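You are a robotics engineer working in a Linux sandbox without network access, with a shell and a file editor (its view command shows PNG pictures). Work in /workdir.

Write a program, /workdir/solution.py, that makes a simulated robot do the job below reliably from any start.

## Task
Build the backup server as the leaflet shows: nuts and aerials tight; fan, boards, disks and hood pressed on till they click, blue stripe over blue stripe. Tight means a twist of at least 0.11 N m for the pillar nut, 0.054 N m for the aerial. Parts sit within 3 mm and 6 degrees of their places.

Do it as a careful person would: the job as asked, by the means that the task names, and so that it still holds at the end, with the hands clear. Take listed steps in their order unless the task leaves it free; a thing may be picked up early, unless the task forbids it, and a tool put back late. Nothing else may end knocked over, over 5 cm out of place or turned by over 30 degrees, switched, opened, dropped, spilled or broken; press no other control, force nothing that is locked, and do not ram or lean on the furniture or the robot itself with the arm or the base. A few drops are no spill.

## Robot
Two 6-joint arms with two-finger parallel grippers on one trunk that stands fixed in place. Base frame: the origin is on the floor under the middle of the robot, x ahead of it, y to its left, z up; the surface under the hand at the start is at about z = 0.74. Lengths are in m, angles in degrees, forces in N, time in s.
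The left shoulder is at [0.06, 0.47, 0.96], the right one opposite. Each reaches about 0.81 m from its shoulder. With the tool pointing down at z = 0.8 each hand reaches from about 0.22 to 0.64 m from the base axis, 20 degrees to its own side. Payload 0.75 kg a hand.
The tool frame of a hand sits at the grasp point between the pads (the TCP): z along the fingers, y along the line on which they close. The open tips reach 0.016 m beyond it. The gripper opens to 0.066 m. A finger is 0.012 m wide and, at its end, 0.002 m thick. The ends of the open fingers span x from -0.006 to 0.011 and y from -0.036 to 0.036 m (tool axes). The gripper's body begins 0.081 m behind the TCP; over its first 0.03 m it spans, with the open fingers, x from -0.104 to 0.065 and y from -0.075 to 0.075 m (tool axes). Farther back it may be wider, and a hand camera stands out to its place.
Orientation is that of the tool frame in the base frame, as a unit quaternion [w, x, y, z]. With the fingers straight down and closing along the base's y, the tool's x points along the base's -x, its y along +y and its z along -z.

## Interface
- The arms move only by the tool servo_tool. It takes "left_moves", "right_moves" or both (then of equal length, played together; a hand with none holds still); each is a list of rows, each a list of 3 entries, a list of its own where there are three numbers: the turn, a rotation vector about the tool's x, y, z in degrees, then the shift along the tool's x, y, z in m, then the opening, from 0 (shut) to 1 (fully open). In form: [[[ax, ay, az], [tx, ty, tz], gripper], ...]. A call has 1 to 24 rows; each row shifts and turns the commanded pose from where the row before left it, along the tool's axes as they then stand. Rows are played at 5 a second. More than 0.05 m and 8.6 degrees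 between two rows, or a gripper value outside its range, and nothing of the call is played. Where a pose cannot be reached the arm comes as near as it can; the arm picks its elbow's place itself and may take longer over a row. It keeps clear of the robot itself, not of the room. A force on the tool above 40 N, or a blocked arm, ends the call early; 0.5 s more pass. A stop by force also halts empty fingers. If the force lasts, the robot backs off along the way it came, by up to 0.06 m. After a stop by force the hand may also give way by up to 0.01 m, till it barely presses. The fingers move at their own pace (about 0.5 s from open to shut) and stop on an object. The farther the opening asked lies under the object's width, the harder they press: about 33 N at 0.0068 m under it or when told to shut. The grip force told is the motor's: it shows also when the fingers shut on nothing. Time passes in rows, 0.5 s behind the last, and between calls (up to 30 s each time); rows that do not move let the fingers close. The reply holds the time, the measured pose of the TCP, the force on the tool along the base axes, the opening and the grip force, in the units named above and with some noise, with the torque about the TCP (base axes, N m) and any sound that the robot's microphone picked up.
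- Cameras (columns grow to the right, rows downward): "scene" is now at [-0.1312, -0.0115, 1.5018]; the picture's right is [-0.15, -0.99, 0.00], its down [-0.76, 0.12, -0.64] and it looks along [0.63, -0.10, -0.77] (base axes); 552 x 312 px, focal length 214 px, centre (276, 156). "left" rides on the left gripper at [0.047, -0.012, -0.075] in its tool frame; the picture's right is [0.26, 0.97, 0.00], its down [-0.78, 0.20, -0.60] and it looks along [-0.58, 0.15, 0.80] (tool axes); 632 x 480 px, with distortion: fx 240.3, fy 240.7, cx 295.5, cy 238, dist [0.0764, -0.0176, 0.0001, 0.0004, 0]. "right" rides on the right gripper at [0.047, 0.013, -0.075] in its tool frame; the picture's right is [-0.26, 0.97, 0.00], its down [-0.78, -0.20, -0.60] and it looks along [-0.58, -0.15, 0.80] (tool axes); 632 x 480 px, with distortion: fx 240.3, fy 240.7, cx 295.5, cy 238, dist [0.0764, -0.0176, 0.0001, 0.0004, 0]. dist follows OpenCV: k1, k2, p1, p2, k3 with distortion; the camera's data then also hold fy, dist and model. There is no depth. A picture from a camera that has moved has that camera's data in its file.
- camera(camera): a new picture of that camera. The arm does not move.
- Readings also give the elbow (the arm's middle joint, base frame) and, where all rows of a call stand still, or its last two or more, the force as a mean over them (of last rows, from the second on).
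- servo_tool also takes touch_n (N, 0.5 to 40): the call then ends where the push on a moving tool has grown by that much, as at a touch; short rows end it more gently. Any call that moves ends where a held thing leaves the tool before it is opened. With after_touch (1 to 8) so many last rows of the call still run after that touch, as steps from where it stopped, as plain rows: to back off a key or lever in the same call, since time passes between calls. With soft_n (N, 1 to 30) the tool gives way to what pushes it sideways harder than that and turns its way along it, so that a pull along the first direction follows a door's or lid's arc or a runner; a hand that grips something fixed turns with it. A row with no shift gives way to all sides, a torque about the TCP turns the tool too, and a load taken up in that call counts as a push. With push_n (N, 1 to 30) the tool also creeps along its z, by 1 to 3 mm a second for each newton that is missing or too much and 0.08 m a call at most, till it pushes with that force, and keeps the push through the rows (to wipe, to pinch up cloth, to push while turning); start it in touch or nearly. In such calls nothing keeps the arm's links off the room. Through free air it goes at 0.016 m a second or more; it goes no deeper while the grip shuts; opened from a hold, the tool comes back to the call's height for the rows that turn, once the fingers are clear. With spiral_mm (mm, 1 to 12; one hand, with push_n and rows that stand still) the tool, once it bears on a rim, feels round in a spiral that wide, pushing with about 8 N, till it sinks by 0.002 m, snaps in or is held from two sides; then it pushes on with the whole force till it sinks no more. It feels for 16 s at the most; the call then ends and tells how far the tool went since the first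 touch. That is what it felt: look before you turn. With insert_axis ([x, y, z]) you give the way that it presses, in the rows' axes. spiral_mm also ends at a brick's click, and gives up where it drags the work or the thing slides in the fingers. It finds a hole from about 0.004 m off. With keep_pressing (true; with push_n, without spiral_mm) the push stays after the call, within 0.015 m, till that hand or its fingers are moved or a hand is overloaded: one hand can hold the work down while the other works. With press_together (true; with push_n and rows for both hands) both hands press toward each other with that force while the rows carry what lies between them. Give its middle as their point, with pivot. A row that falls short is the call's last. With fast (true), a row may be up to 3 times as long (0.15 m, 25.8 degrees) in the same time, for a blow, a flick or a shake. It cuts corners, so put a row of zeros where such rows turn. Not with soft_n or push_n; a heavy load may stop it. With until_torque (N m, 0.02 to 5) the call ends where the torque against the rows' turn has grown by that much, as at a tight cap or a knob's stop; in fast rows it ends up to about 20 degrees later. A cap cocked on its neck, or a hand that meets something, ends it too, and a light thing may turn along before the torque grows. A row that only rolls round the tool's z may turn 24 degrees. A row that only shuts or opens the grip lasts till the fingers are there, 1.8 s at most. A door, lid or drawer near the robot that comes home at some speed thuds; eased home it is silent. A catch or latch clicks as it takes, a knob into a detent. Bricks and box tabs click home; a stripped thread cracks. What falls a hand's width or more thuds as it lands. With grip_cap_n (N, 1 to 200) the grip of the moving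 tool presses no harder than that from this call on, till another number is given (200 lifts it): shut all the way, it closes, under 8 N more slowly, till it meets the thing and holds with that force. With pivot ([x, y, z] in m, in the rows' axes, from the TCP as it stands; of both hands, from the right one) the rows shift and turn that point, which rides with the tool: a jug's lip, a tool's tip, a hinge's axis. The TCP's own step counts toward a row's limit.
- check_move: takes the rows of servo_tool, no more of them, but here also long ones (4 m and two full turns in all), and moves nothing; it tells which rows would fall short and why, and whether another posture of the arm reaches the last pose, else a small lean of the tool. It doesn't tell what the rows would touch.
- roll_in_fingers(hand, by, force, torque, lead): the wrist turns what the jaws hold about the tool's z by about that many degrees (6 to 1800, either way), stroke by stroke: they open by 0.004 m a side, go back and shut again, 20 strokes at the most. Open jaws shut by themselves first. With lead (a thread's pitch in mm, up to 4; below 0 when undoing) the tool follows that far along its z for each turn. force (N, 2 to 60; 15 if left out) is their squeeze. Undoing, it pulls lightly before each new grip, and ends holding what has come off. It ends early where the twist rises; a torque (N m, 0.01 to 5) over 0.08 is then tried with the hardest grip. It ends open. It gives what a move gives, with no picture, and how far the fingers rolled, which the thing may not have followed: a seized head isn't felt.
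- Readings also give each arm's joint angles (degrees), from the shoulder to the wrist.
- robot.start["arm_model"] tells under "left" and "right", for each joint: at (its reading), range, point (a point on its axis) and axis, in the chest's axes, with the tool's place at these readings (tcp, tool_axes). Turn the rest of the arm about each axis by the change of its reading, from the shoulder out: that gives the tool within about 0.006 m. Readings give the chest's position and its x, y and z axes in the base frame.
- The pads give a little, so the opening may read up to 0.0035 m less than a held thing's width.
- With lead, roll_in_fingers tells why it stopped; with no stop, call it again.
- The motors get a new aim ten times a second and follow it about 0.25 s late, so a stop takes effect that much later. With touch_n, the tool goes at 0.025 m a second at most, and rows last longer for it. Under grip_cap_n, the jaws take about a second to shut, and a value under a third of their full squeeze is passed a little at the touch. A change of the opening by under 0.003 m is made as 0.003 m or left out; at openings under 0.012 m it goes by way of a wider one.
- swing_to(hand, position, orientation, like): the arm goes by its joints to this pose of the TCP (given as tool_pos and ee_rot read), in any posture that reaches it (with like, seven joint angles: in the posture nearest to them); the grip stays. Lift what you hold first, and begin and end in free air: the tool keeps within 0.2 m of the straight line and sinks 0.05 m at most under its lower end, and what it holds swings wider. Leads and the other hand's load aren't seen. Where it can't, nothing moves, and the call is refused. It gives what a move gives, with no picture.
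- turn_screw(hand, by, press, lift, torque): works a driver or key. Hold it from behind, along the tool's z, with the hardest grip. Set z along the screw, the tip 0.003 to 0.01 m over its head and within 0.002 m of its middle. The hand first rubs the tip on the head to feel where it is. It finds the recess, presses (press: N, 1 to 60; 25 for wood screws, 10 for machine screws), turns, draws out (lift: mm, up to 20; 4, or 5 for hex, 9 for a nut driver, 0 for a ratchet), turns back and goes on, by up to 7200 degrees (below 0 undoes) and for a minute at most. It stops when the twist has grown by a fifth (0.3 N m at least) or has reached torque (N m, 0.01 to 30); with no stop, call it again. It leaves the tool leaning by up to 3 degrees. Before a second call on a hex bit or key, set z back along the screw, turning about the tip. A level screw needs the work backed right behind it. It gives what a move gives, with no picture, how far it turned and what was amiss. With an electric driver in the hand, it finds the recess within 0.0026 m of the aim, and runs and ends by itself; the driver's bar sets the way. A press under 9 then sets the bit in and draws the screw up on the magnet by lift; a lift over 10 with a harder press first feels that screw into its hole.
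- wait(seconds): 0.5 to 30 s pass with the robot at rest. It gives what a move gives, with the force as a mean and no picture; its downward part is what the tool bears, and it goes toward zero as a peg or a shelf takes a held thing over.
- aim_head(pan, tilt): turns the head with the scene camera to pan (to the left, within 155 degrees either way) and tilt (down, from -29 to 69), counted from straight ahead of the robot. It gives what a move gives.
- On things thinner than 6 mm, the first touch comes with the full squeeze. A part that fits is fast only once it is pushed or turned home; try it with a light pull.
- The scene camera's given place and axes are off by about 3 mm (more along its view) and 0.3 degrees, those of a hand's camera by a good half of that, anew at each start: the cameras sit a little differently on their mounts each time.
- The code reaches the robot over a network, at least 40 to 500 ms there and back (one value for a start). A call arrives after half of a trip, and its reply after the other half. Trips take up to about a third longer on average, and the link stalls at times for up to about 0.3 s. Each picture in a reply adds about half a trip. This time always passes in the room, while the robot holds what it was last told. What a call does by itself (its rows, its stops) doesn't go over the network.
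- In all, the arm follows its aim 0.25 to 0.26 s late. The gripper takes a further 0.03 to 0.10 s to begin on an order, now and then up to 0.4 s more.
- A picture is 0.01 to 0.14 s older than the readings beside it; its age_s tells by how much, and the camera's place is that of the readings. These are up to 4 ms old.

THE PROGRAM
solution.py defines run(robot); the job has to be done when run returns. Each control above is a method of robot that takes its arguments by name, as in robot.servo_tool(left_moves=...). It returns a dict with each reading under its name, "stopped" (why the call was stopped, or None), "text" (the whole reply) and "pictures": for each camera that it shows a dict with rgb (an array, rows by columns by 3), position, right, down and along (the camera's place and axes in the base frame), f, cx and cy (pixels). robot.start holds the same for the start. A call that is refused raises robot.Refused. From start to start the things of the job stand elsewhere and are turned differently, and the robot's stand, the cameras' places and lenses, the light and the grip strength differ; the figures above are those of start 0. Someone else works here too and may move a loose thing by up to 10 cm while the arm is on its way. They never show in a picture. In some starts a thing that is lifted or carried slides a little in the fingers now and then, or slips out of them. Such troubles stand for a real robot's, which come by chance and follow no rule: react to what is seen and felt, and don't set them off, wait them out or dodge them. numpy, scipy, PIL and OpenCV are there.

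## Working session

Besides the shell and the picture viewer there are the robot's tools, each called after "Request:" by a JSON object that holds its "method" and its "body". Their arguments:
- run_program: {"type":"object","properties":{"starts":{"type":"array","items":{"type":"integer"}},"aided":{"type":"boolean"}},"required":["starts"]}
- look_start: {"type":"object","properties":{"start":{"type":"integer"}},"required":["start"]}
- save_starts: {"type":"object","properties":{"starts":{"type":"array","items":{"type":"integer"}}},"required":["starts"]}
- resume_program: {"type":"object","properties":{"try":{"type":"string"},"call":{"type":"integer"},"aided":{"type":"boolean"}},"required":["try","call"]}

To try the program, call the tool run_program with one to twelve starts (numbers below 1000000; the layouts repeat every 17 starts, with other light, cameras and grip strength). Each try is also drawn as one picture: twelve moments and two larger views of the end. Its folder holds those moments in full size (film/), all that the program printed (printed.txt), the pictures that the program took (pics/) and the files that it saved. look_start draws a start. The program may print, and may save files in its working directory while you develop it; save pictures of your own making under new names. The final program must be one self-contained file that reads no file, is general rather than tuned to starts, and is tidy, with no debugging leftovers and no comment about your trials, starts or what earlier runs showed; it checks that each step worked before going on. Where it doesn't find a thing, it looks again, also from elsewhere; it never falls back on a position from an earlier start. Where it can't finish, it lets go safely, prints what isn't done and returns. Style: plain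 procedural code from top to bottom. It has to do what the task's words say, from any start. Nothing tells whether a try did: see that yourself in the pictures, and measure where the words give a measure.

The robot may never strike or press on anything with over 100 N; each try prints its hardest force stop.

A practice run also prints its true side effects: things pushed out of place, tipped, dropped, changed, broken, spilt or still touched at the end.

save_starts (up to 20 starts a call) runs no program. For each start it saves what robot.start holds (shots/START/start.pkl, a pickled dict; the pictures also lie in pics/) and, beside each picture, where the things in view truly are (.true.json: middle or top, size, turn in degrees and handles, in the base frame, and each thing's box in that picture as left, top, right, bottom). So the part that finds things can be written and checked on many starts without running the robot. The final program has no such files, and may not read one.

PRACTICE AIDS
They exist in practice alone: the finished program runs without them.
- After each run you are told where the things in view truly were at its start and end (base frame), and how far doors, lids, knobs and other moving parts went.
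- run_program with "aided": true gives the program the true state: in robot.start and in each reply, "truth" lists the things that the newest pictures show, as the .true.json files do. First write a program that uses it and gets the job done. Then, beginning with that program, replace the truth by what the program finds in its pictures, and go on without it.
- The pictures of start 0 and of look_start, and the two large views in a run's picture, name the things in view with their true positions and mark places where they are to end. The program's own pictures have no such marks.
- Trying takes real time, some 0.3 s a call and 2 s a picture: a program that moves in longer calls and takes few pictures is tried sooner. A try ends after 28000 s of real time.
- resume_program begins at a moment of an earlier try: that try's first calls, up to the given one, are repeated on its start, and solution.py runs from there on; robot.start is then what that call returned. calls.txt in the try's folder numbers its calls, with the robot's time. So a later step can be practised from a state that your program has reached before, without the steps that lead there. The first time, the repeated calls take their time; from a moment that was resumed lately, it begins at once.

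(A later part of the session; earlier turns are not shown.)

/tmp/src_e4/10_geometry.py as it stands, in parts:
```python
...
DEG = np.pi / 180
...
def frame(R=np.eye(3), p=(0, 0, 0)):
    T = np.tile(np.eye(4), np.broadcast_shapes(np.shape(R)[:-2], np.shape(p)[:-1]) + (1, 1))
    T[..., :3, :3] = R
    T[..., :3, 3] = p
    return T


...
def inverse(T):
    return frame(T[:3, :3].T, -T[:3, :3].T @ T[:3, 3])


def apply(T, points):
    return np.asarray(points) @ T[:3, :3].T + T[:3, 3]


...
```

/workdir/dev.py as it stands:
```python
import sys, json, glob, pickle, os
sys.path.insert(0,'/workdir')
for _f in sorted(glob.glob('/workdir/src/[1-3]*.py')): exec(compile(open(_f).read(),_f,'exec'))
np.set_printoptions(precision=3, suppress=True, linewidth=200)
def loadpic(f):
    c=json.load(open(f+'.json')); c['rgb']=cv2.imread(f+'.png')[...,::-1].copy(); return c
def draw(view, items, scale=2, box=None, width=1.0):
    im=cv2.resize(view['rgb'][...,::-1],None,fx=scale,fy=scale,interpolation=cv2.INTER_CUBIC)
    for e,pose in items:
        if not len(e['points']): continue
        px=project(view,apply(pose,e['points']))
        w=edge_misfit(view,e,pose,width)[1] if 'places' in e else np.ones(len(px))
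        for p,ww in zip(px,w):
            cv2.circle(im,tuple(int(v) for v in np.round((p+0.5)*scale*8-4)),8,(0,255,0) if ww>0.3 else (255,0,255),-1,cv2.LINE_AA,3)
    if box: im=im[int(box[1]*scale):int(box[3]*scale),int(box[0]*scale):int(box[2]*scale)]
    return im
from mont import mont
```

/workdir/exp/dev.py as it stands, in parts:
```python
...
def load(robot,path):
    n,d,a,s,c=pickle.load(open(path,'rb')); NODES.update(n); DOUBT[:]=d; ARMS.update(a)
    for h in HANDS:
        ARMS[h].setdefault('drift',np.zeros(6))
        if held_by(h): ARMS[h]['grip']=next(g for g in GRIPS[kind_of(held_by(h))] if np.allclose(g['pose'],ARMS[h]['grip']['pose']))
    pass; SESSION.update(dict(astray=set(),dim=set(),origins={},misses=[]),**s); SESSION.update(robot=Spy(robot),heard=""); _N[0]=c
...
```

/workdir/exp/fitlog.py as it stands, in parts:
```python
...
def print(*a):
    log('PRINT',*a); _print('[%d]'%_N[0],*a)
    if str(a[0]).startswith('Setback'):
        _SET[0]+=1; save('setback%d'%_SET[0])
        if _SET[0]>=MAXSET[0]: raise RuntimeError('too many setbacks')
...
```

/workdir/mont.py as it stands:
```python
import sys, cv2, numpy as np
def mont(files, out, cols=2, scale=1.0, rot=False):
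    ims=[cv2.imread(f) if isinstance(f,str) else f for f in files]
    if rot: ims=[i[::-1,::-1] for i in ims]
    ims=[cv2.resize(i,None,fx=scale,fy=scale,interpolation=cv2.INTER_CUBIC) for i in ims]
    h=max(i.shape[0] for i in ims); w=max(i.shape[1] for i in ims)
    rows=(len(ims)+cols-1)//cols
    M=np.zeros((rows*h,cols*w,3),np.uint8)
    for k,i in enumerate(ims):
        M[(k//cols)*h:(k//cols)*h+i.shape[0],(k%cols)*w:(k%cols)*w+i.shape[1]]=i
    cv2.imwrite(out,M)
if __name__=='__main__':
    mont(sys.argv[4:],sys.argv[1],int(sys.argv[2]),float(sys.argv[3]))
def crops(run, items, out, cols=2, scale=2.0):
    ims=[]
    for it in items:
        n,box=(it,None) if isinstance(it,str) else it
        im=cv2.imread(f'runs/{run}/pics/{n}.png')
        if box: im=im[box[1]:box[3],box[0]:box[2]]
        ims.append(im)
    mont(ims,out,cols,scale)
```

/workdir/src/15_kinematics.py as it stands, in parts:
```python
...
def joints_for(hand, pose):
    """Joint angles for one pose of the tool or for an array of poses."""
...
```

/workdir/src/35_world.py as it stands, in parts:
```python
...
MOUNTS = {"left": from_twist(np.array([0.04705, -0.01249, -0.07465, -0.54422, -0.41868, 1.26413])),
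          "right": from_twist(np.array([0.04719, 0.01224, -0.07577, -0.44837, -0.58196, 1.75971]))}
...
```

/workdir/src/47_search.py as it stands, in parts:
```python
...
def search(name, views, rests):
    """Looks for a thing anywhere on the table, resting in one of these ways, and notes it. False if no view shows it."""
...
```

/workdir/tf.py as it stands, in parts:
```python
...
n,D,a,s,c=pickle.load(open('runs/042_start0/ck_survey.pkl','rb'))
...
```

View /workdir/v/a.png

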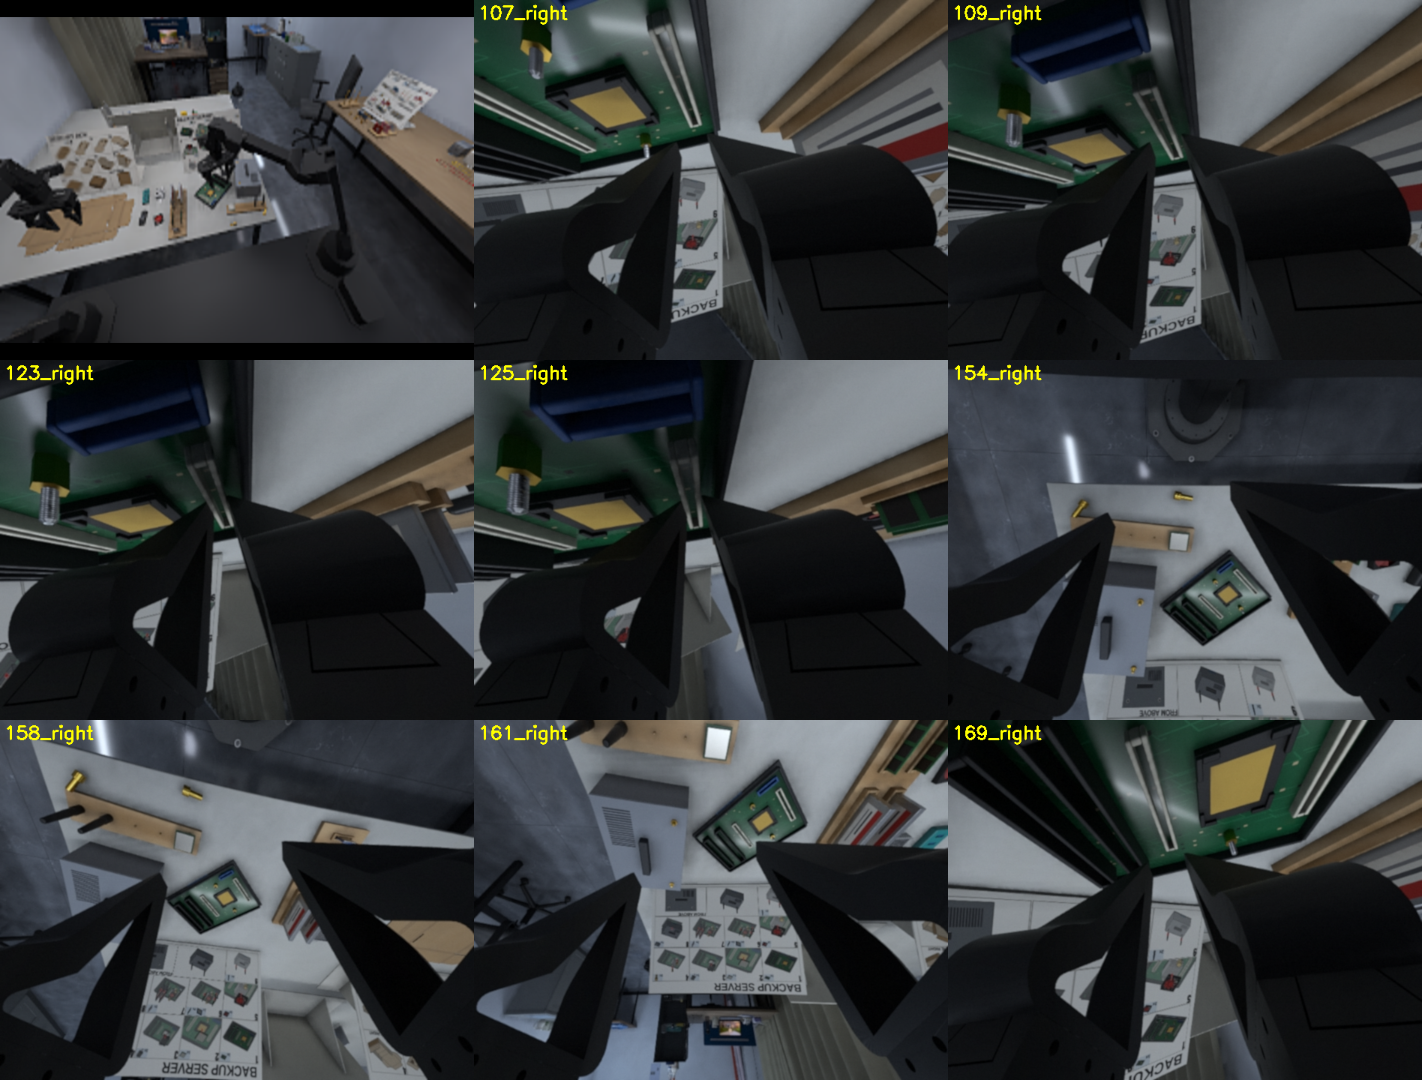

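```bash
cd /workdir && ls runs/059_start124/pics/*.png | tail -36 | xargs -n1 basename | tr '\n' ' '; python3 - <<'E'
import cv2,glob
from mont import mont
r='runs/059_start124/'
P=sorted(glob.glob(r+'pics/*.png'),key=lambda f:int(f.split('/')[-1].split('_')[0]))
ims=[]
for p in P[-28:]:
    im=cv2.imread(p); cv2.putText(im,p.split('/')[-1],(5,25),0,0.9,(0,255,255),2); ims.append(cv2.resize(im,(316,240)))
mont(ims,'v/a.png',5)
E
```

```text
258_right.png 261_right.png 264_right.png 271_left.png 273_left.png 277_left.png 282_left.png 284_left.png 294_left.png 303_right.png 305_right.png 311_right.png 315_right.png 321_right.png 328_right.png 330_right.png 335_right.png 338_right.png 340_right.png 371_right.png 382_right.png 394_left.png 397_left.png 400_left.png 403_left.png 409_right.png 412_right.png 415_right.png 423_right.png 431_left.png 434_left.png 438_left.png 441_left.png 447_right.png 450_right.png 453_right.png 
```

View /workdir/v/a.png

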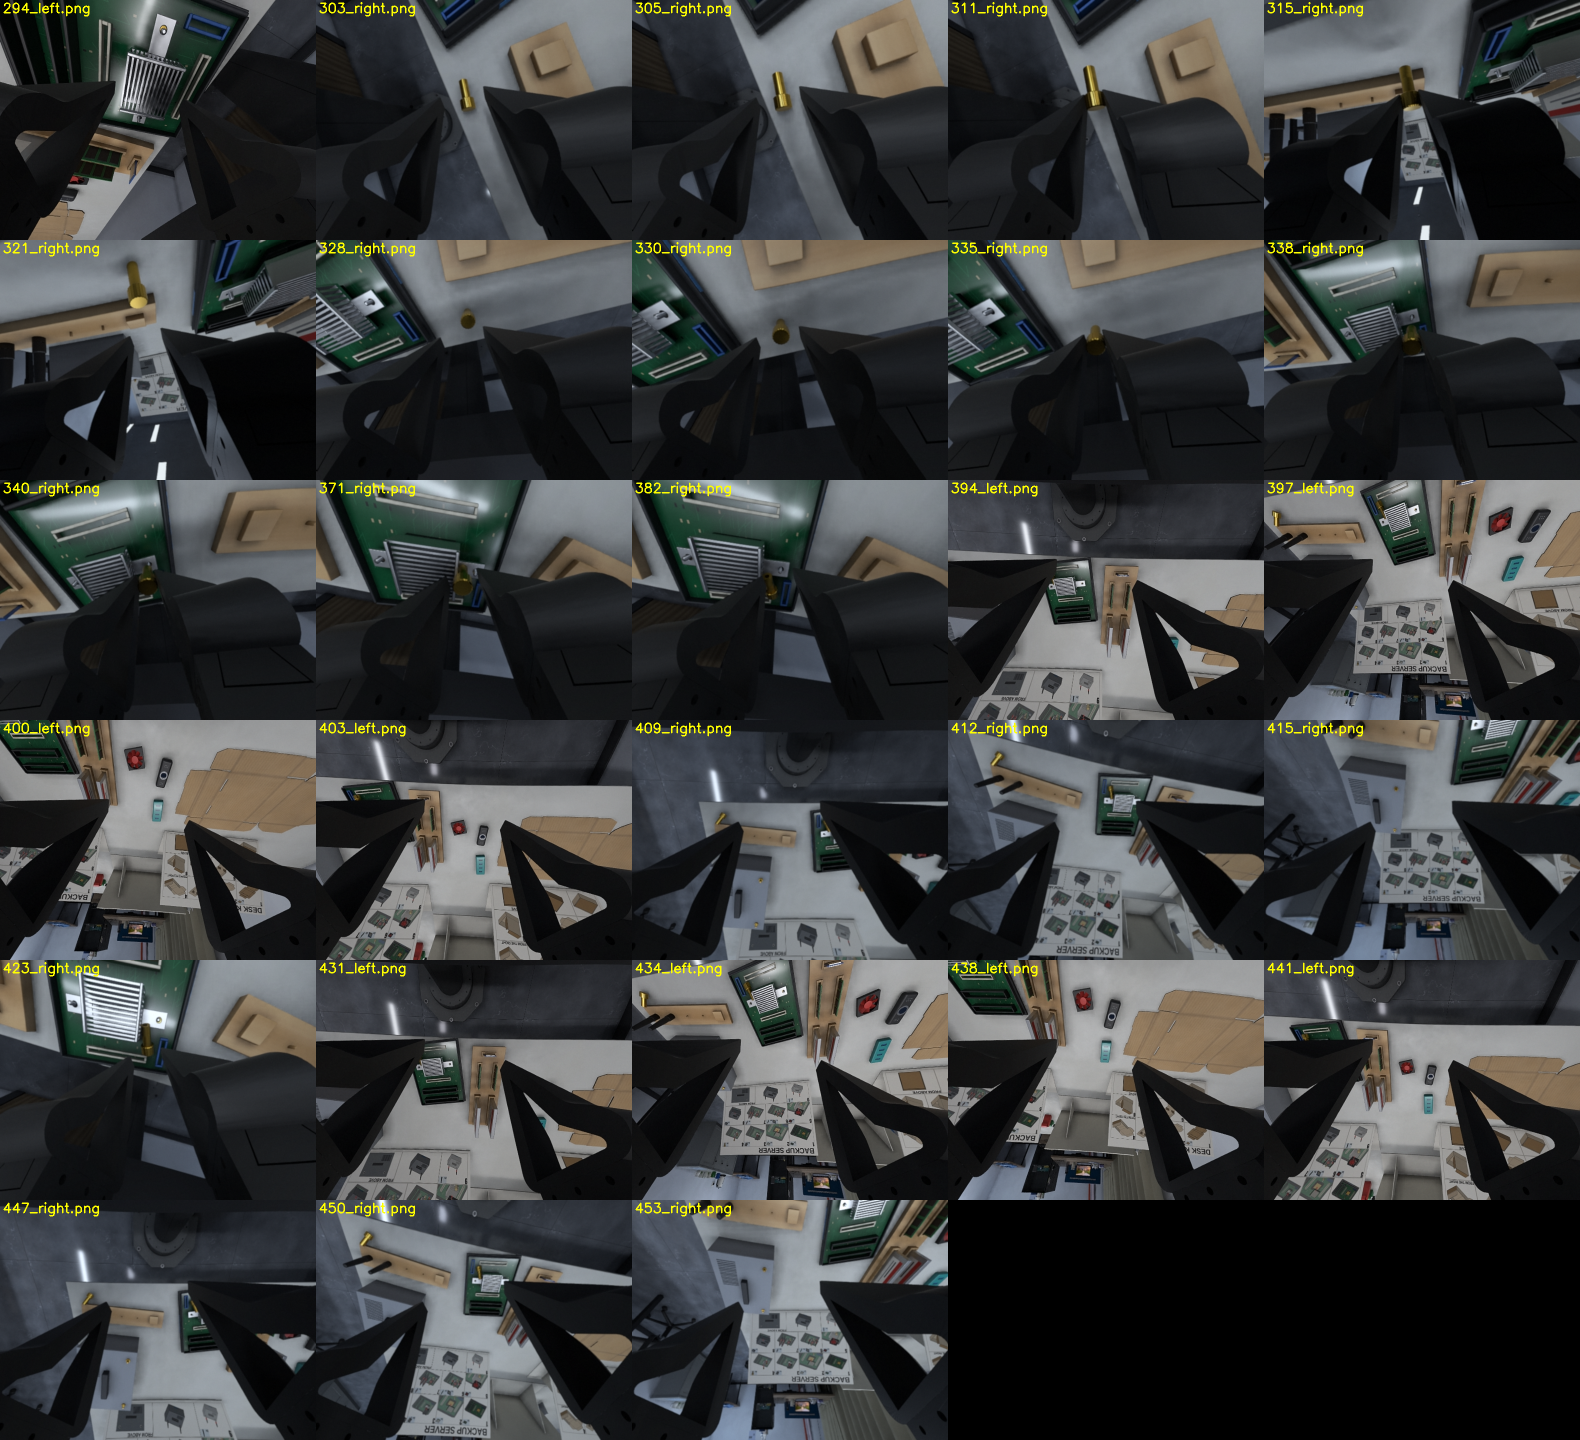

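```bash
cd /workdir && python3 - <<'E'
import cv2,glob,numpy as np
from mont import mont
r='runs/059_start124/pics/'
ims=[]
for n in ('338_right','340_right','371_right','382_right','423_right'):
    im=cv2.imread(r+n+'.png')[110:290,200:400]; im=np.clip((im/255.)**0.55*255,0,255).astype('uint8'); im=cv2.resize(im,None,fx=2.6,fy=2.6,interpolation=cv2.INTER_CUBIC); cv2.putText(im,n,(5,25),0,0.9,(0,255,255),2); ims.append(im)
mont(ims,'v/a.png',3)
E
awk '$1>=295 && $1<=350' runs/059_start124/calls.txt | tr '\n' ';'; cat exp/dev.py | head -150
```

```text
295 543.0 s swing_to;296 543.2 s camera;297 545.6 s servo_tool;298 545.8 s camera;299 547.4 s servo_tool;300 548.8 s servo_tool;301 550.1 s servo_tool;302 551.4 s servo_tool;303 552.7 s servo_tool;304 554.1 s servo_tool;305 555.6 s servo_tool;306 556.9 s servo_tool;307 559.5 s servo_tool;308 561.6 s servo_tool;309 563.8 s servo_tool;310 565.9 s servo_tool;311 568.0 s servo_tool;312 569.8 s servo_tool;313 571.7 s servo_tool;314 574.2 s servo_tool;315 576.4 s servo_tool;316 578.1 s servo_tool;317 580.2 s servo_tool;318 581.6 s servo_tool;319 582.9 s servo_tool;320 585.4 s servo_tool;321 587.6 s servo_tool;322 589.7 s servo_tool;323 591.2 s servo_tool;324 594.5 s servo_tool;325 595.6 s servo_tool;326 599.6 s servo_tool;327 599.8 s camera;328 603.1 s servo_tool;329 604.4 s servo_tool;330 605.8 s servo_tool;331 606.9 s servo_tool;332 608.4 s servo_tool;333 609.9 s servo_tool;334 611.5 s servo_tool;335 613.0 s servo_tool;336 616.5 s servo_tool;337 616.7 s camera;338 618.5 s servo_tool;339 619.8 s servo_tool;340 621.9 s servo_tool;341 624.5 s servo_tool;342 630.2 s servo_tool;343 635.7 s servo_tool;344 636.6 s swing_to;345 638.0 s servo_tool;346 641.8 s servo_tool;347 642.8 s swing_to;348 643.0 s camera;349 645.2 s servo_tool;350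 646.2 s swing_to;# ---- development harness (not part of the final program)
import pickle, time, os
_LOG=[None]; _N=[0]; _TRUTH={}
KIND={'server case':'case','server hood':'hood','slotted holder':'card holder','peg holder':'peg holder','cooling fan':'fan','pillar nut':'nut','heat sink':'heat sink','processor':'processor','aerial':'aerial','hard disk':'disk','memory module':'memory','wireless card':'wireless card'}
np.set_printoptions(precision=2,suppress=True,linewidth=200)
def log(*a):
    if _LOG[0] is None: _LOG[0]=open('log.txt','a')
    _LOG[0].write(' '.join(map(str,('[%d]'%_N[0],)+a))+'\n'); _LOG[0].flush()
def say(*a): log(*a); print(*a)
def tw(T): t=to_twist(T); return np.round(np.r_[t[:3]/MM,t[3:]/DEG],1)
class Spy:
    def __init__(s,r): s.r=r; s.start=r.start; s.Refused=r.Refused
    def __getattr__(s,k):
        def f(**kw):
            _N[0]+=1; rep=getattr(s.r,k)(**kw)
            if rep.get('truth') is not None and rep.get('pictures'): _TRUTH['now']=rep['truth']
            lines=[l for l in rep.get('text','').replace('. ','.\n').split('\n') if any(w in l.lower() for w in ('click','snap','thud','crack','sound','heard','left the','slid','slip'))]
            if rep.get('stopped') or lines: log('   <%s>'%k,rep.get('stopped'),lines)
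            return rep
        return f
def save(tag):
    pickle.dump((NODES,DOUBT,ARMS,{k:v for k,v in SESSION.items() if k!='robot'},_N[0]),open('ck_%s.pkl'%tag.replace(' ','_'),'wb')); log('CHECKPOINT',tag,'call',_N[0])
def load(robot,path):
    n,d,a,s,c=pickle.load(open(path,'rb')); NODES.update(n); DOUBT[:]=d; ARMS.update(a)
    for h in HANDS:
        ARMS[h].setdefault('drift',np.zeros(6))
        if held_by(h): ARMS[h]['grip']=next(g for g in GRIPS[kind_of(held_by(h))] if np.allclose(g['pose'],ARMS[h]['grip']['pose']))
    pass; SESSION.update(dict(astray=set(),dim=set(),origins={},misses=[]),**s); SESSION.update(robot=Spy(robot),heard=""); _N[0]=c
def truth(name):
    ts=[t for t in _TRUTH.get('now',[]) if KIND.get(t['name'])==kind_of(name)]
    if not ts or name not in NODES: return None
    c=apply(pose_of(name),(shape_of(name)['low']+shape_of(name)['high'])/2); t=min(ts,key=lambda t:norm(t['centre']-c))
    return 'true %s yaw %s tilt %s est-true %s'%(t['centre'],t['yaw'],t['tilt'],np.round((c-t['centre'])/MM,0))
_notice=notice; _take_view=take_view; _fit_thing=fit_thing; _LAST={}
def fit_thing(view,name,*a,**k):
    _LAST['fit']=f=_fit_thing(view,name,*a,**k); return f
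def notice(view,name,*a,**k):
    r=_notice(view,name,*a,**k); f=_LAST['fit']
    if view.get('call')==_N[0] and not SESSION.get('quiet'):
        log('   see',name,r,f and 'share %.2f n %d surprise %.1f %s'%(f['share'],len(f['edges']['points']),f['surprise'],np.round(np.r_[f['twist'][:3]/MM,f['twist'][3:]/DEG],1)))
        if f:
            im=view.setdefault('drawn',cv2.resize(view['rgb'][...,::-1],None,fx=2,fy=2,interpolation=cv2.INTER_CUBIC)); e=f['edges']
            for p,w in zip(project(view,apply(f['pose'],e['points'])),edge_misfit(view,e,f['pose'],1.0)[1]):
                cv2.circle(im,tuple(int(v) for v in np.round((p+0.5)*16-4)),8,(0,255,0) if w>0.3 else (255,0,255),-1,cv2.LINE_AA,3)
            cv2.imwrite('see_%04d.jpg'%_N[0],im)
    return r
def take_view(hand):
    v=_take_view(hand); v['call']=_N[0]; return v
def state(h): a=ARMS[h]; return 'F %s T %s w %.1f sq %.0f'%(a['force'],a['torque'],a['width']/MM,a['squeeze'])
def _wrap(fname,after=None):
    f=globals()[fname]
    def g(*a,**k):
        d=lambda x: x if isinstance(x,str) else ('lean %s w %.0f at %s'%(x['lean'],x['width']/MM,np.round(x['pads'][:3,3]/MM)) if isinstance(x,dict) else (np.round(np.r_[x[:3,3]/MM,heading(x)/DEG,np.arccos(np.clip(x[2,2],-1,1))/DEG]).astype(int) if getattr(x,'shape',0)==(4,4) else (x if np.isscalar(x) else '.')))
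        log(fname,*[d(x) for x in a]); t=time.time(); r=f(*a,**k)
        if after: log('  ',fname,'done %.0fs'%(time.time()-t),after(*a))
        return r
    globals()[fname]=g
_wrap('pick',lambda h,n,*a:(state(h),tw(NODES[n]['pose']@ARMS[h]['grip']['pose'])))
_wrap('put',lambda h,*a:state(h)); _wrap('let_go',lambda h,*a:state(h)); _wrap('plan_case_path',lambda *a:''); _wrap('next_hop',lambda *a:'')
```

View /workdir/v/a.png

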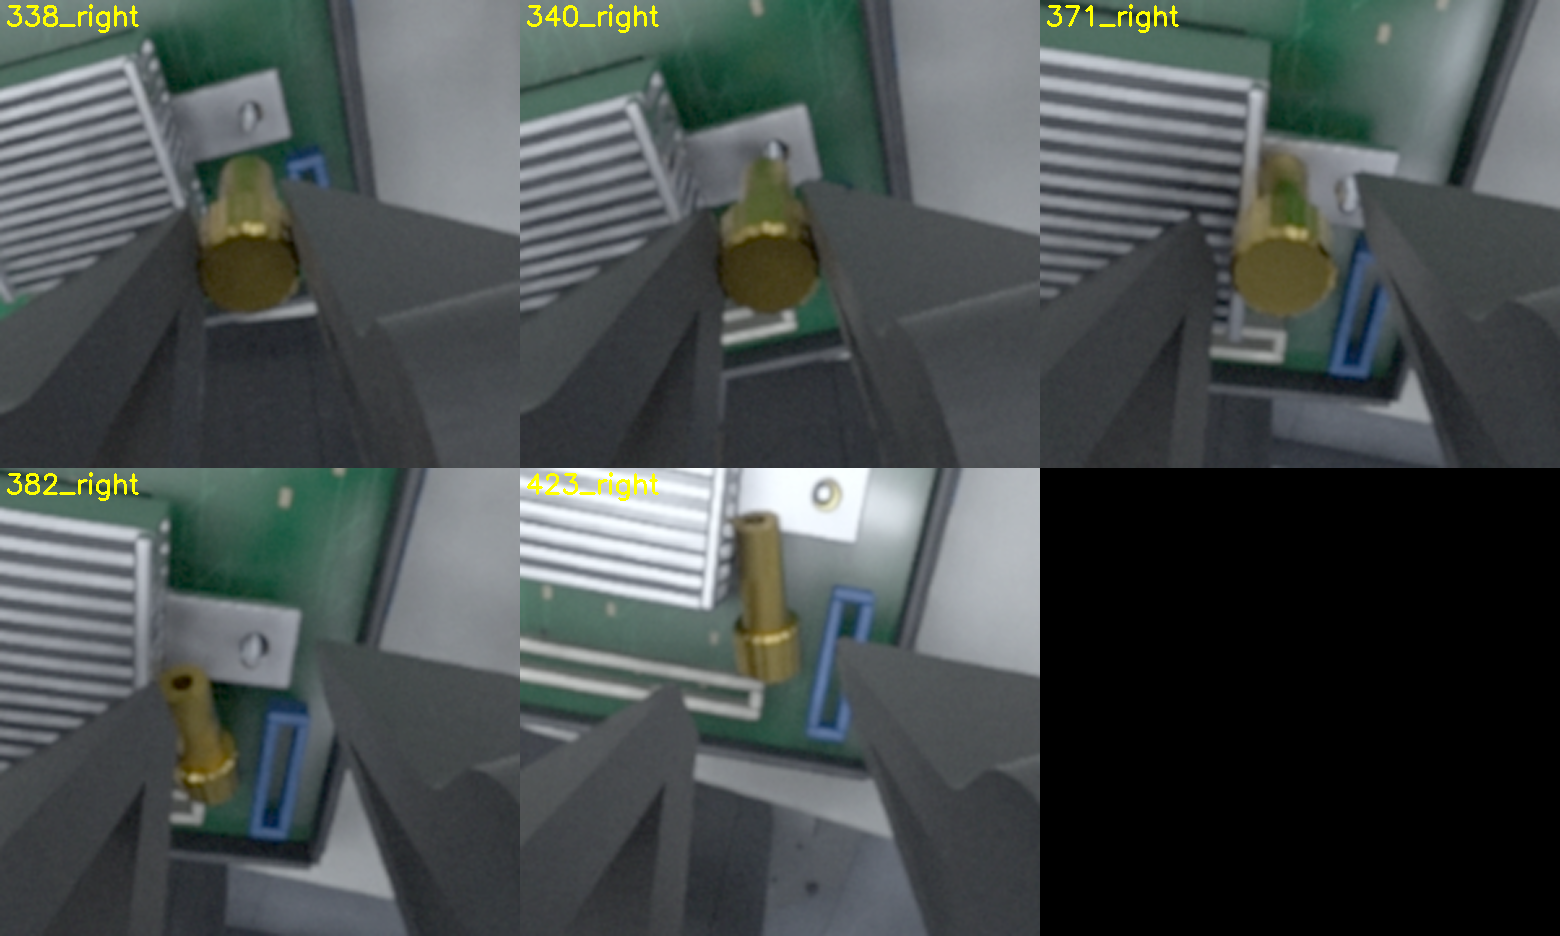

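```bash
cd /workdir && cat full.py; python3 - <<'E'
import json,numpy as np
exec(open('full.py').read())
r='runs/059_start124/pics/'
for n in ('335_right','338_right','340_right','371_right','382_right'):
    j=json.load(open(r+n+'.json'))
    T=frame(np.array([j['right'],j['down'],j['along']]).T,j['position'])
    t=T@inverse(MOUNTS['right'])
    print(n,np.round(t[:3,3]*1000,1),np.round(t[:3,2],3),np.round(t[:3,0],3),np.round(joints_for('right',t)/DEG,1), np.round(apply(t,(0,0,0.040))*1000,1))
E
sed -n '/^_wrap(.pick/,$p' exp/dev.py; cat exp/fitlog.py
```

```text
from dev import *
for _f in sorted(glob.glob('/workdir/src/[4-9]*.py')): exec(compile(open(_f).read(),_f,'exec'))
from plot import panel
335_right [355.6 -85.9 812.3] [ 0.016 -0.005 -1.   ] [ 1.    -0.003  0.016] [  52.8   36.4   84.4   -1.    58.8 -126.5] [356.3 -86.1 772.3]
338_right [396.2   1.2 849.1] [-0.003 -0.013 -1.   ] [ 0.991  0.133 -0.004] [  54.6   56.3   39.1   -0.3   85.3 -133. ] [396.1   0.7 809.1]
340_right [395.9   2.1 824.1] [-0.006 -0.009 -1.   ] [ 0.991  0.133 -0.007] [  54.6   57.6   41.3   -0.    81.7 -133.1] [395.7   1.7 784.1]
371_right [393.9  12.1 809.9] [-0.011 -0.011 -1.   ] [ 0.867  0.499 -0.015] [  55.2   61.6   36.3    0.2   83.  -154.7] [393.4  11.6 769.9]
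382_right [395.3   0.8 814.4] [ 0.025  0.01  -1.   ] [0.868 0.496 0.027] [  54.8   55.5   47.4   -0.9   75.8 -154.7] [396.3   1.2 774.5]
_wrap('pick',lambda h,n,*a:(state(h),tw(NODES[n]['pose']@ARMS[h]['grip']['pose'])))
_wrap('put',lambda h,*a:state(h)); _wrap('let_go',lambda h,*a:state(h)); _wrap('plan_case_path',lambda *a:''); _wrap('next_hop',lambda *a:'')
def rel(n,seat): t=off_seat(n,seat); return np.round(np.r_[t[:3]/MM,t[3:]/DEG],1)
def inhand(h): return tw(NODES[held_by(h)]['pose']@ARMS[h]['grip']['pose']) if held_by(h) else None
_roll=roll
def roll(h,angle,*a):
    r=_roll(h,angle,*a); log('     roll %.0f twist %.2f w %.1f'%(angle/DEG,twist_on(h),ARMS[h]['width']/MM)); return r
_push=push_down
def push_down(h,seat,height,force,*a):
    r=_push(h,seat,height,force,*a); n=held_by(h); log('     push to %.1f %dN ->'%(height/MM,force),rel(n,SEATS[n][1])[:3],np.round(r[3:]/DEG,1),state(h)); return r
_watch=watch
def watch(h):
    n=held_by(h); a=rel(n,SEATS[n][1]); _watch(h); log('   WATCH',n,a,'->',rel(n,SEATS[n][1]))
_wrap('square_up',lambda h:inhand(h)); _wrap('start_thread',lambda h,s:state(h)); _wrap('take_again',lambda h,n,*a:(state(h),np.round(between(h,n)[:3,3]/MM,1),truth(n)))
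_wrap('line_up',lambda h,*a:inhand(h)); [_wrap(k,lambda n,v:n in NODES and (NODES[n]['parent'],np.round(pose_of(n)[:3,3]/MM),np.round(pose_of(n)[2,2],2),truth(n))) for k in ('find_small','find_large')]; _wrap('lose');  _wrap('set_down'); _wrap('step_back')
_wrap('draw_case',lambda p:(tw(inverse(pose_of('case'))@p[-1]),truth('case')))
_look=look
def look(h,*n):
    v=_look(h,*n); k=held_by(h)
    if k=='case': T=pose_of(k); log('     carrying',np.round(np.r_[T[:3,3]/MM,heading(T)/DEG,T[2,:2]/DEG],1),inhand(h),'load %.1f'%ARMS[h]['load'],state(h),truth(k))
    elif k: log('     held',k,inhand(h),truth(k))
    return v
_move=move; MOVES=[]
def move(h,stops,pace=0.03,free=True):
    import inspect
    q0=ARMS[h]['joints'].copy(); sl=ARMS[h]['slack'].copy(); _move(h,stops,pace,free); a=ARMS[h]
    e=jacobian(h,stops[-1])[:3]@(a['joints']-stops[-1])
    with open('moves.pkl','ab') as f: pickle.dump(dict(n=_N[0],hand=h,start=([q0]+stops)[-2],q0=q0,goal=stops[-1],aim=a['aim'].copy(),got=a['joints'].copy(),slack=sl,load=a['load'],wrench=on_part(h,stops[-1],a['load']*Z),held=held_by(h),free=free,pace=pace,by=inspect.stack()[1].function),f)
_build_in=build_in
def build_in(n):
    t=time.time(); c=_N[0]; r=_build_in(n); log('BUILT',n,r,'calls',_N[0]-c,'real %.0f'%(time.time()-t),truth(n)); save('done '+n); return r
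_print=print
_SET=[0]; MAXSET=[8]
def print(*a):
    log('PRINT',*a); _print('[%d]'%_N[0],*a)
    if str(a[0]).startswith('Setback'):
        _SET[0]+=1; save('setback%d'%_SET[0])
        if _SET[0]>=MAXSET[0]: raise RuntimeError('too many setbacks')
def say(*a): print(*a)
_wake=wake_arms
def wake_arms(r): _wake(Spy(r))
_survey=first_survey
def first_survey(): _survey(); save('survey')
_run=run
def run(r):
    try: _run(r)
    except RuntimeError as e: _print('ABORT',e)
_close=close_on
def close_on(h,n,g):
    try: _close(h,n,g)
    except Trouble: log('   MISSED',n,'wanted %.1f'%(g['width']/MM),_W[0]); raise
_W=[None]; _sw=set_width
def set_width(h,w):
    _sw(h,w)
    if w==0: _W[0]=state(h)
```

```bash
cd /workdir && cat pushes.py; python3 - <<'E'
import re,glob,numpy as np
out={'nut':[],'aerial':[]}
for f in sorted(glob.glob('runs/058*/log.txt')):
    L=open(f).read().split('\n'); kind=None; seq=[]; lastn=-9
    for l in L:
        m=re.search(r'held (nut|aerial) \d',l)
        if m: kind=m.group(1)
        if 'line_up' in l and 'done' not in l: seq=[]
        m=re.search(r'^\[(\d+)\]\s+push to\s+(\S+) (\d+)N -> \[([^\]]*)\]',l)
        if m:
            n=int(m.group(1)); v=[float(x) for x in m.group(4).split()]
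            if n==lastn+1 and seq: seq[-1]=(v,seq[-1][1]+1)
            else: seq.append((v,1))
            lastn=n
        if re.search(r'\] start_thread',l):
            print(f[9:17],kind,' | '.join('%4.1f %4.1f z%4.1f (%d)'%(*v,k) for v,k in seq)); seq=[]
E
```

```text
import sys,re,glob
kind=sys.argv[1]
for pat in sys.argv[2:]:
  for f in sorted(glob.glob('runs/%s*/log.txt'%pat)):
    cur=None; out=[]
    for l in open(f):
        m=re.match(r'\[(\d+)\] pick \w+ ([a-z ]+?)( \d)? \[',l)
        if m:
            if out and cur and cur.startswith(kind): print(f[5:-8],cur,' '.join(out))
            cur=m.group(2)+(m.group(3) or ''); out=[]; n=m.group(1); cur+='@'+n
        m=re.search(r'push to ([-\d.]+) (\d+)N -> \[(.*?)\]',l)
        if m:
            v=[float(x) for x in m.group(3).split()]; out.append('%sN(%.1f,%.1f|%.1f)'%(m.group(2),*v))
        if 'line_up l' in l or 'line_up r' in l: out.append('L')
        if 'square_up l' in l or 'square_up r' in l: out.append('SQ')
        if 'snap' in l or 'click' in l and 'PRINT' not in l: out.append('*')
    if out and cur and cur.startswith(kind): print(f[5:-8],cur,' '.join(out))
start102 nut -5.1  1.7 z 6.4 (2) | -0.2 -0.6 z 3.5 (2)
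start102 nut -0.9 -4.9 z 9.1 (2) |  0.4  1.4 z 9.1 (2) |  0.4 -1.5 z 9.1 (2) | -1.9  0.5 z 6.4 (4)
start102 aerial -0.1 -4.2 z 8.6 (2) | -1.6 -0.1 z 4.8 (3)
start102 aerial  3.2 -3.1 z10.0 (2) | -0.7 -2.1 z 9.8 (2) |  0.7 -2.4 z10.2 (2) | -0.8  1.1 z10.1 (2) | -1.8 -1.3 z 6.3 (2)
start103 nut  1.8  4.7 z 7.3 (2) | -0.1 -0.5 z 4.5 (2)
start103 nut -0.1  4.6 z 6.7 (2) |  0.2  0.8 z 3.9 (2)
start103 aerial -2.0 -1.3 z 7.1 (2) | -0.9  1.0 z 3.2 (2)
start103 aerial -2.5 -3.3 z 8.7 (2) | -1.2  1.0 z 4.8 (4)
start104 nut  3.5 -0.9 z 6.5 (2) | -0.2 -0.8 z 3.9 (2)
start104 nut  3.5 -2.6 z 5.9 (2) | -0.4  0.4 z 3.0 (2)
start104 aerial -1.2  3.7 z 6.6 (2) |  0.7  0.9 z 6.4 (2) | -1.1  1.2 z 2.6 (2)
start104 aerial  3.5 -1.7 z 9.5 (2) |  0.0  0.5 z 5.8 (2)
start105 nut -0.9 -4.3 z 6.5 (2) |  0.4  0.2 z 3.8 (2)
start105 nut -2.1 -5.3 z 7.5 (2) |  0.3  0.1 z 4.9 (2)
start105 aerial  4.2  1.1 z 8.8 (2) |  1.1  0.1 z 8.7 (2) |  0.7  0.4 z 8.7 (2) |  0.7 -1.8 z 4.9 (4)
start105 aerial  3.2  2.5 z 7.1 (2) | -0.4 -0.2 z 3.4 (2)
start106 nut  1.8 -3.5 z 6.9 (2) |  0.6  0.3 z 4.1 (2)
start106 nut -1.7 -4.3 z 7.5 (2) | -0.1  0.5 z 4.5 (2)
start106 aerial  3.8  2.1 z 5.9 (2) | -0.5 -0.5 z 2.2 (2)
start106 aerial  1.6 -5.1 z10.3 (2) | -0.3 -0.8 z 6.3 (3)
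start107 nut  0.9  4.3 z 6.7 (2) | -0.6 -0.3 z 3.9 (2)
start107 nut  4.1 -0.6 z 8.4 (2) |  0.4 -0.6 z 5.5 (3)
start107 aerial  3.3  0.9 z 8.1 (2) |  1.4  1.0 z 8.3 (2) | -1.6 -3.3 z 4.2 (2)
start107 aerial  2.0 -1.9 z 7.1 (2) | -0.3 -1.1 z 3.2 (2)
start108 nut  1.8  5.2 z 7.1 (2) |  0.1 -0.3 z 4.7 (2)
start108 nut -0.3  3.8 z 8.4 (2) |  0.8  0.9 z 5.4 (2)
start108 aerial -1.9 -3.1 z 7.8 (2) | -0.1  1.1 z 3.9 (2)
start108 aerial -4.4 -1.5 z 7.4 (2) | -1.5  1.0 z 3.2 (3)
start90/ nut -0.0  7.9 z 2.2 (4) |  2.6  4.9 z 9.0 (2) |  1.2  5.1 z 9.4 (2) |  0.4 -0.3 z 6.5 (3)
start90/ nut -3.3 -1.7 z 6.4 (2) | -0.1 -2.2 z 6.4 (2) |  0.5  0.0 z 3.3 (3)
start90/ aerial -1.3  4.1 z 7.0 (2) | -0.4 -0.5 z 3.5 (2)
start90/ aerial -2.6  1.8 z 7.6 (2) | -0.6  0.7 z 7.7 (2) | -2.4  0.8 z 7.8 (2) | -0.3 -1.1 z 3.8 (2)
start91/ nut  0.9 -2.6 z 7.2 (2) | -0.2  0.1 z 4.4 (2)
start91/ nut -0.8  4.1 z 7.7 (2) |  1.7  0.2 z 7.6 (2) | -0.5  0.5 z 4.6 (3)
start91/ aerial -2.2 -3.0 z 7.7 (2) |  3.0 -0.7 z 3.9 (3)
start91/ aerial -5.0 -0.3 z 8.8 (2) |  0.1 -0.4 z 4.8 (2)
start95/ nut  1.5  4.8 z 8.8 (2) |  1.4  1.3 z 9.0 (2) |  0.3  1.7 z 8.9 (2) |  0.4 -0.9 z 8.9 (2) |  1.4 -0.8 z 6.1 (2)
start95/ nut -1.1  3.2 z 9.1 (2) |  1.6  1.4 z 8.8 (2) | -0.2  2.1 z 9.2 (2) |  3.3  0.4 z 8.7 (2) |  1.8 -0.1 z 6.6 (2)
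start95/ aerial -1.0  3.0 z 7.9 (2) |  0.5  0.1 z 4.0 (2)
start95/ aerial -0.3  4.1 z 7.2 (2) |  0.2 -1.0 z 3.5 (2)
start96/ nut -0.1  3.8 z 7.3 (2) |  0.4 -0.4 z 4.6 (2)
start96/ nut -1.1  4.7 z 8.4 (2) | -0.1  1.4 z 5.5 (2)
start96/ aerial -0.3  5.6 z 8.2 (2) |  0.7  0.1 z 7.8 (2) | -0.5  0.7 z 4.0 (3)
start96/ aerial -5.3 -1.3 z 6.3 (2) |  0.8 -0.2 z 2.5 (2)
start97/ nut  4.3 -3.4 z 9.7 (2) | -0.7 -1.3 z 6.6 (2)
start97/ nut  3.6 -3.3 z 7.1 (2) | -0.4  0.1 z 4.2 (2)
start97/ aerial  4.2 -2.6 z 6.7 (2) | -0.3 -0.1 z 2.5 (3)
start97/ aerial -3.3 -0.0 z 6.9 (2) | -0.4  0.4 z 3.3 (2)
```

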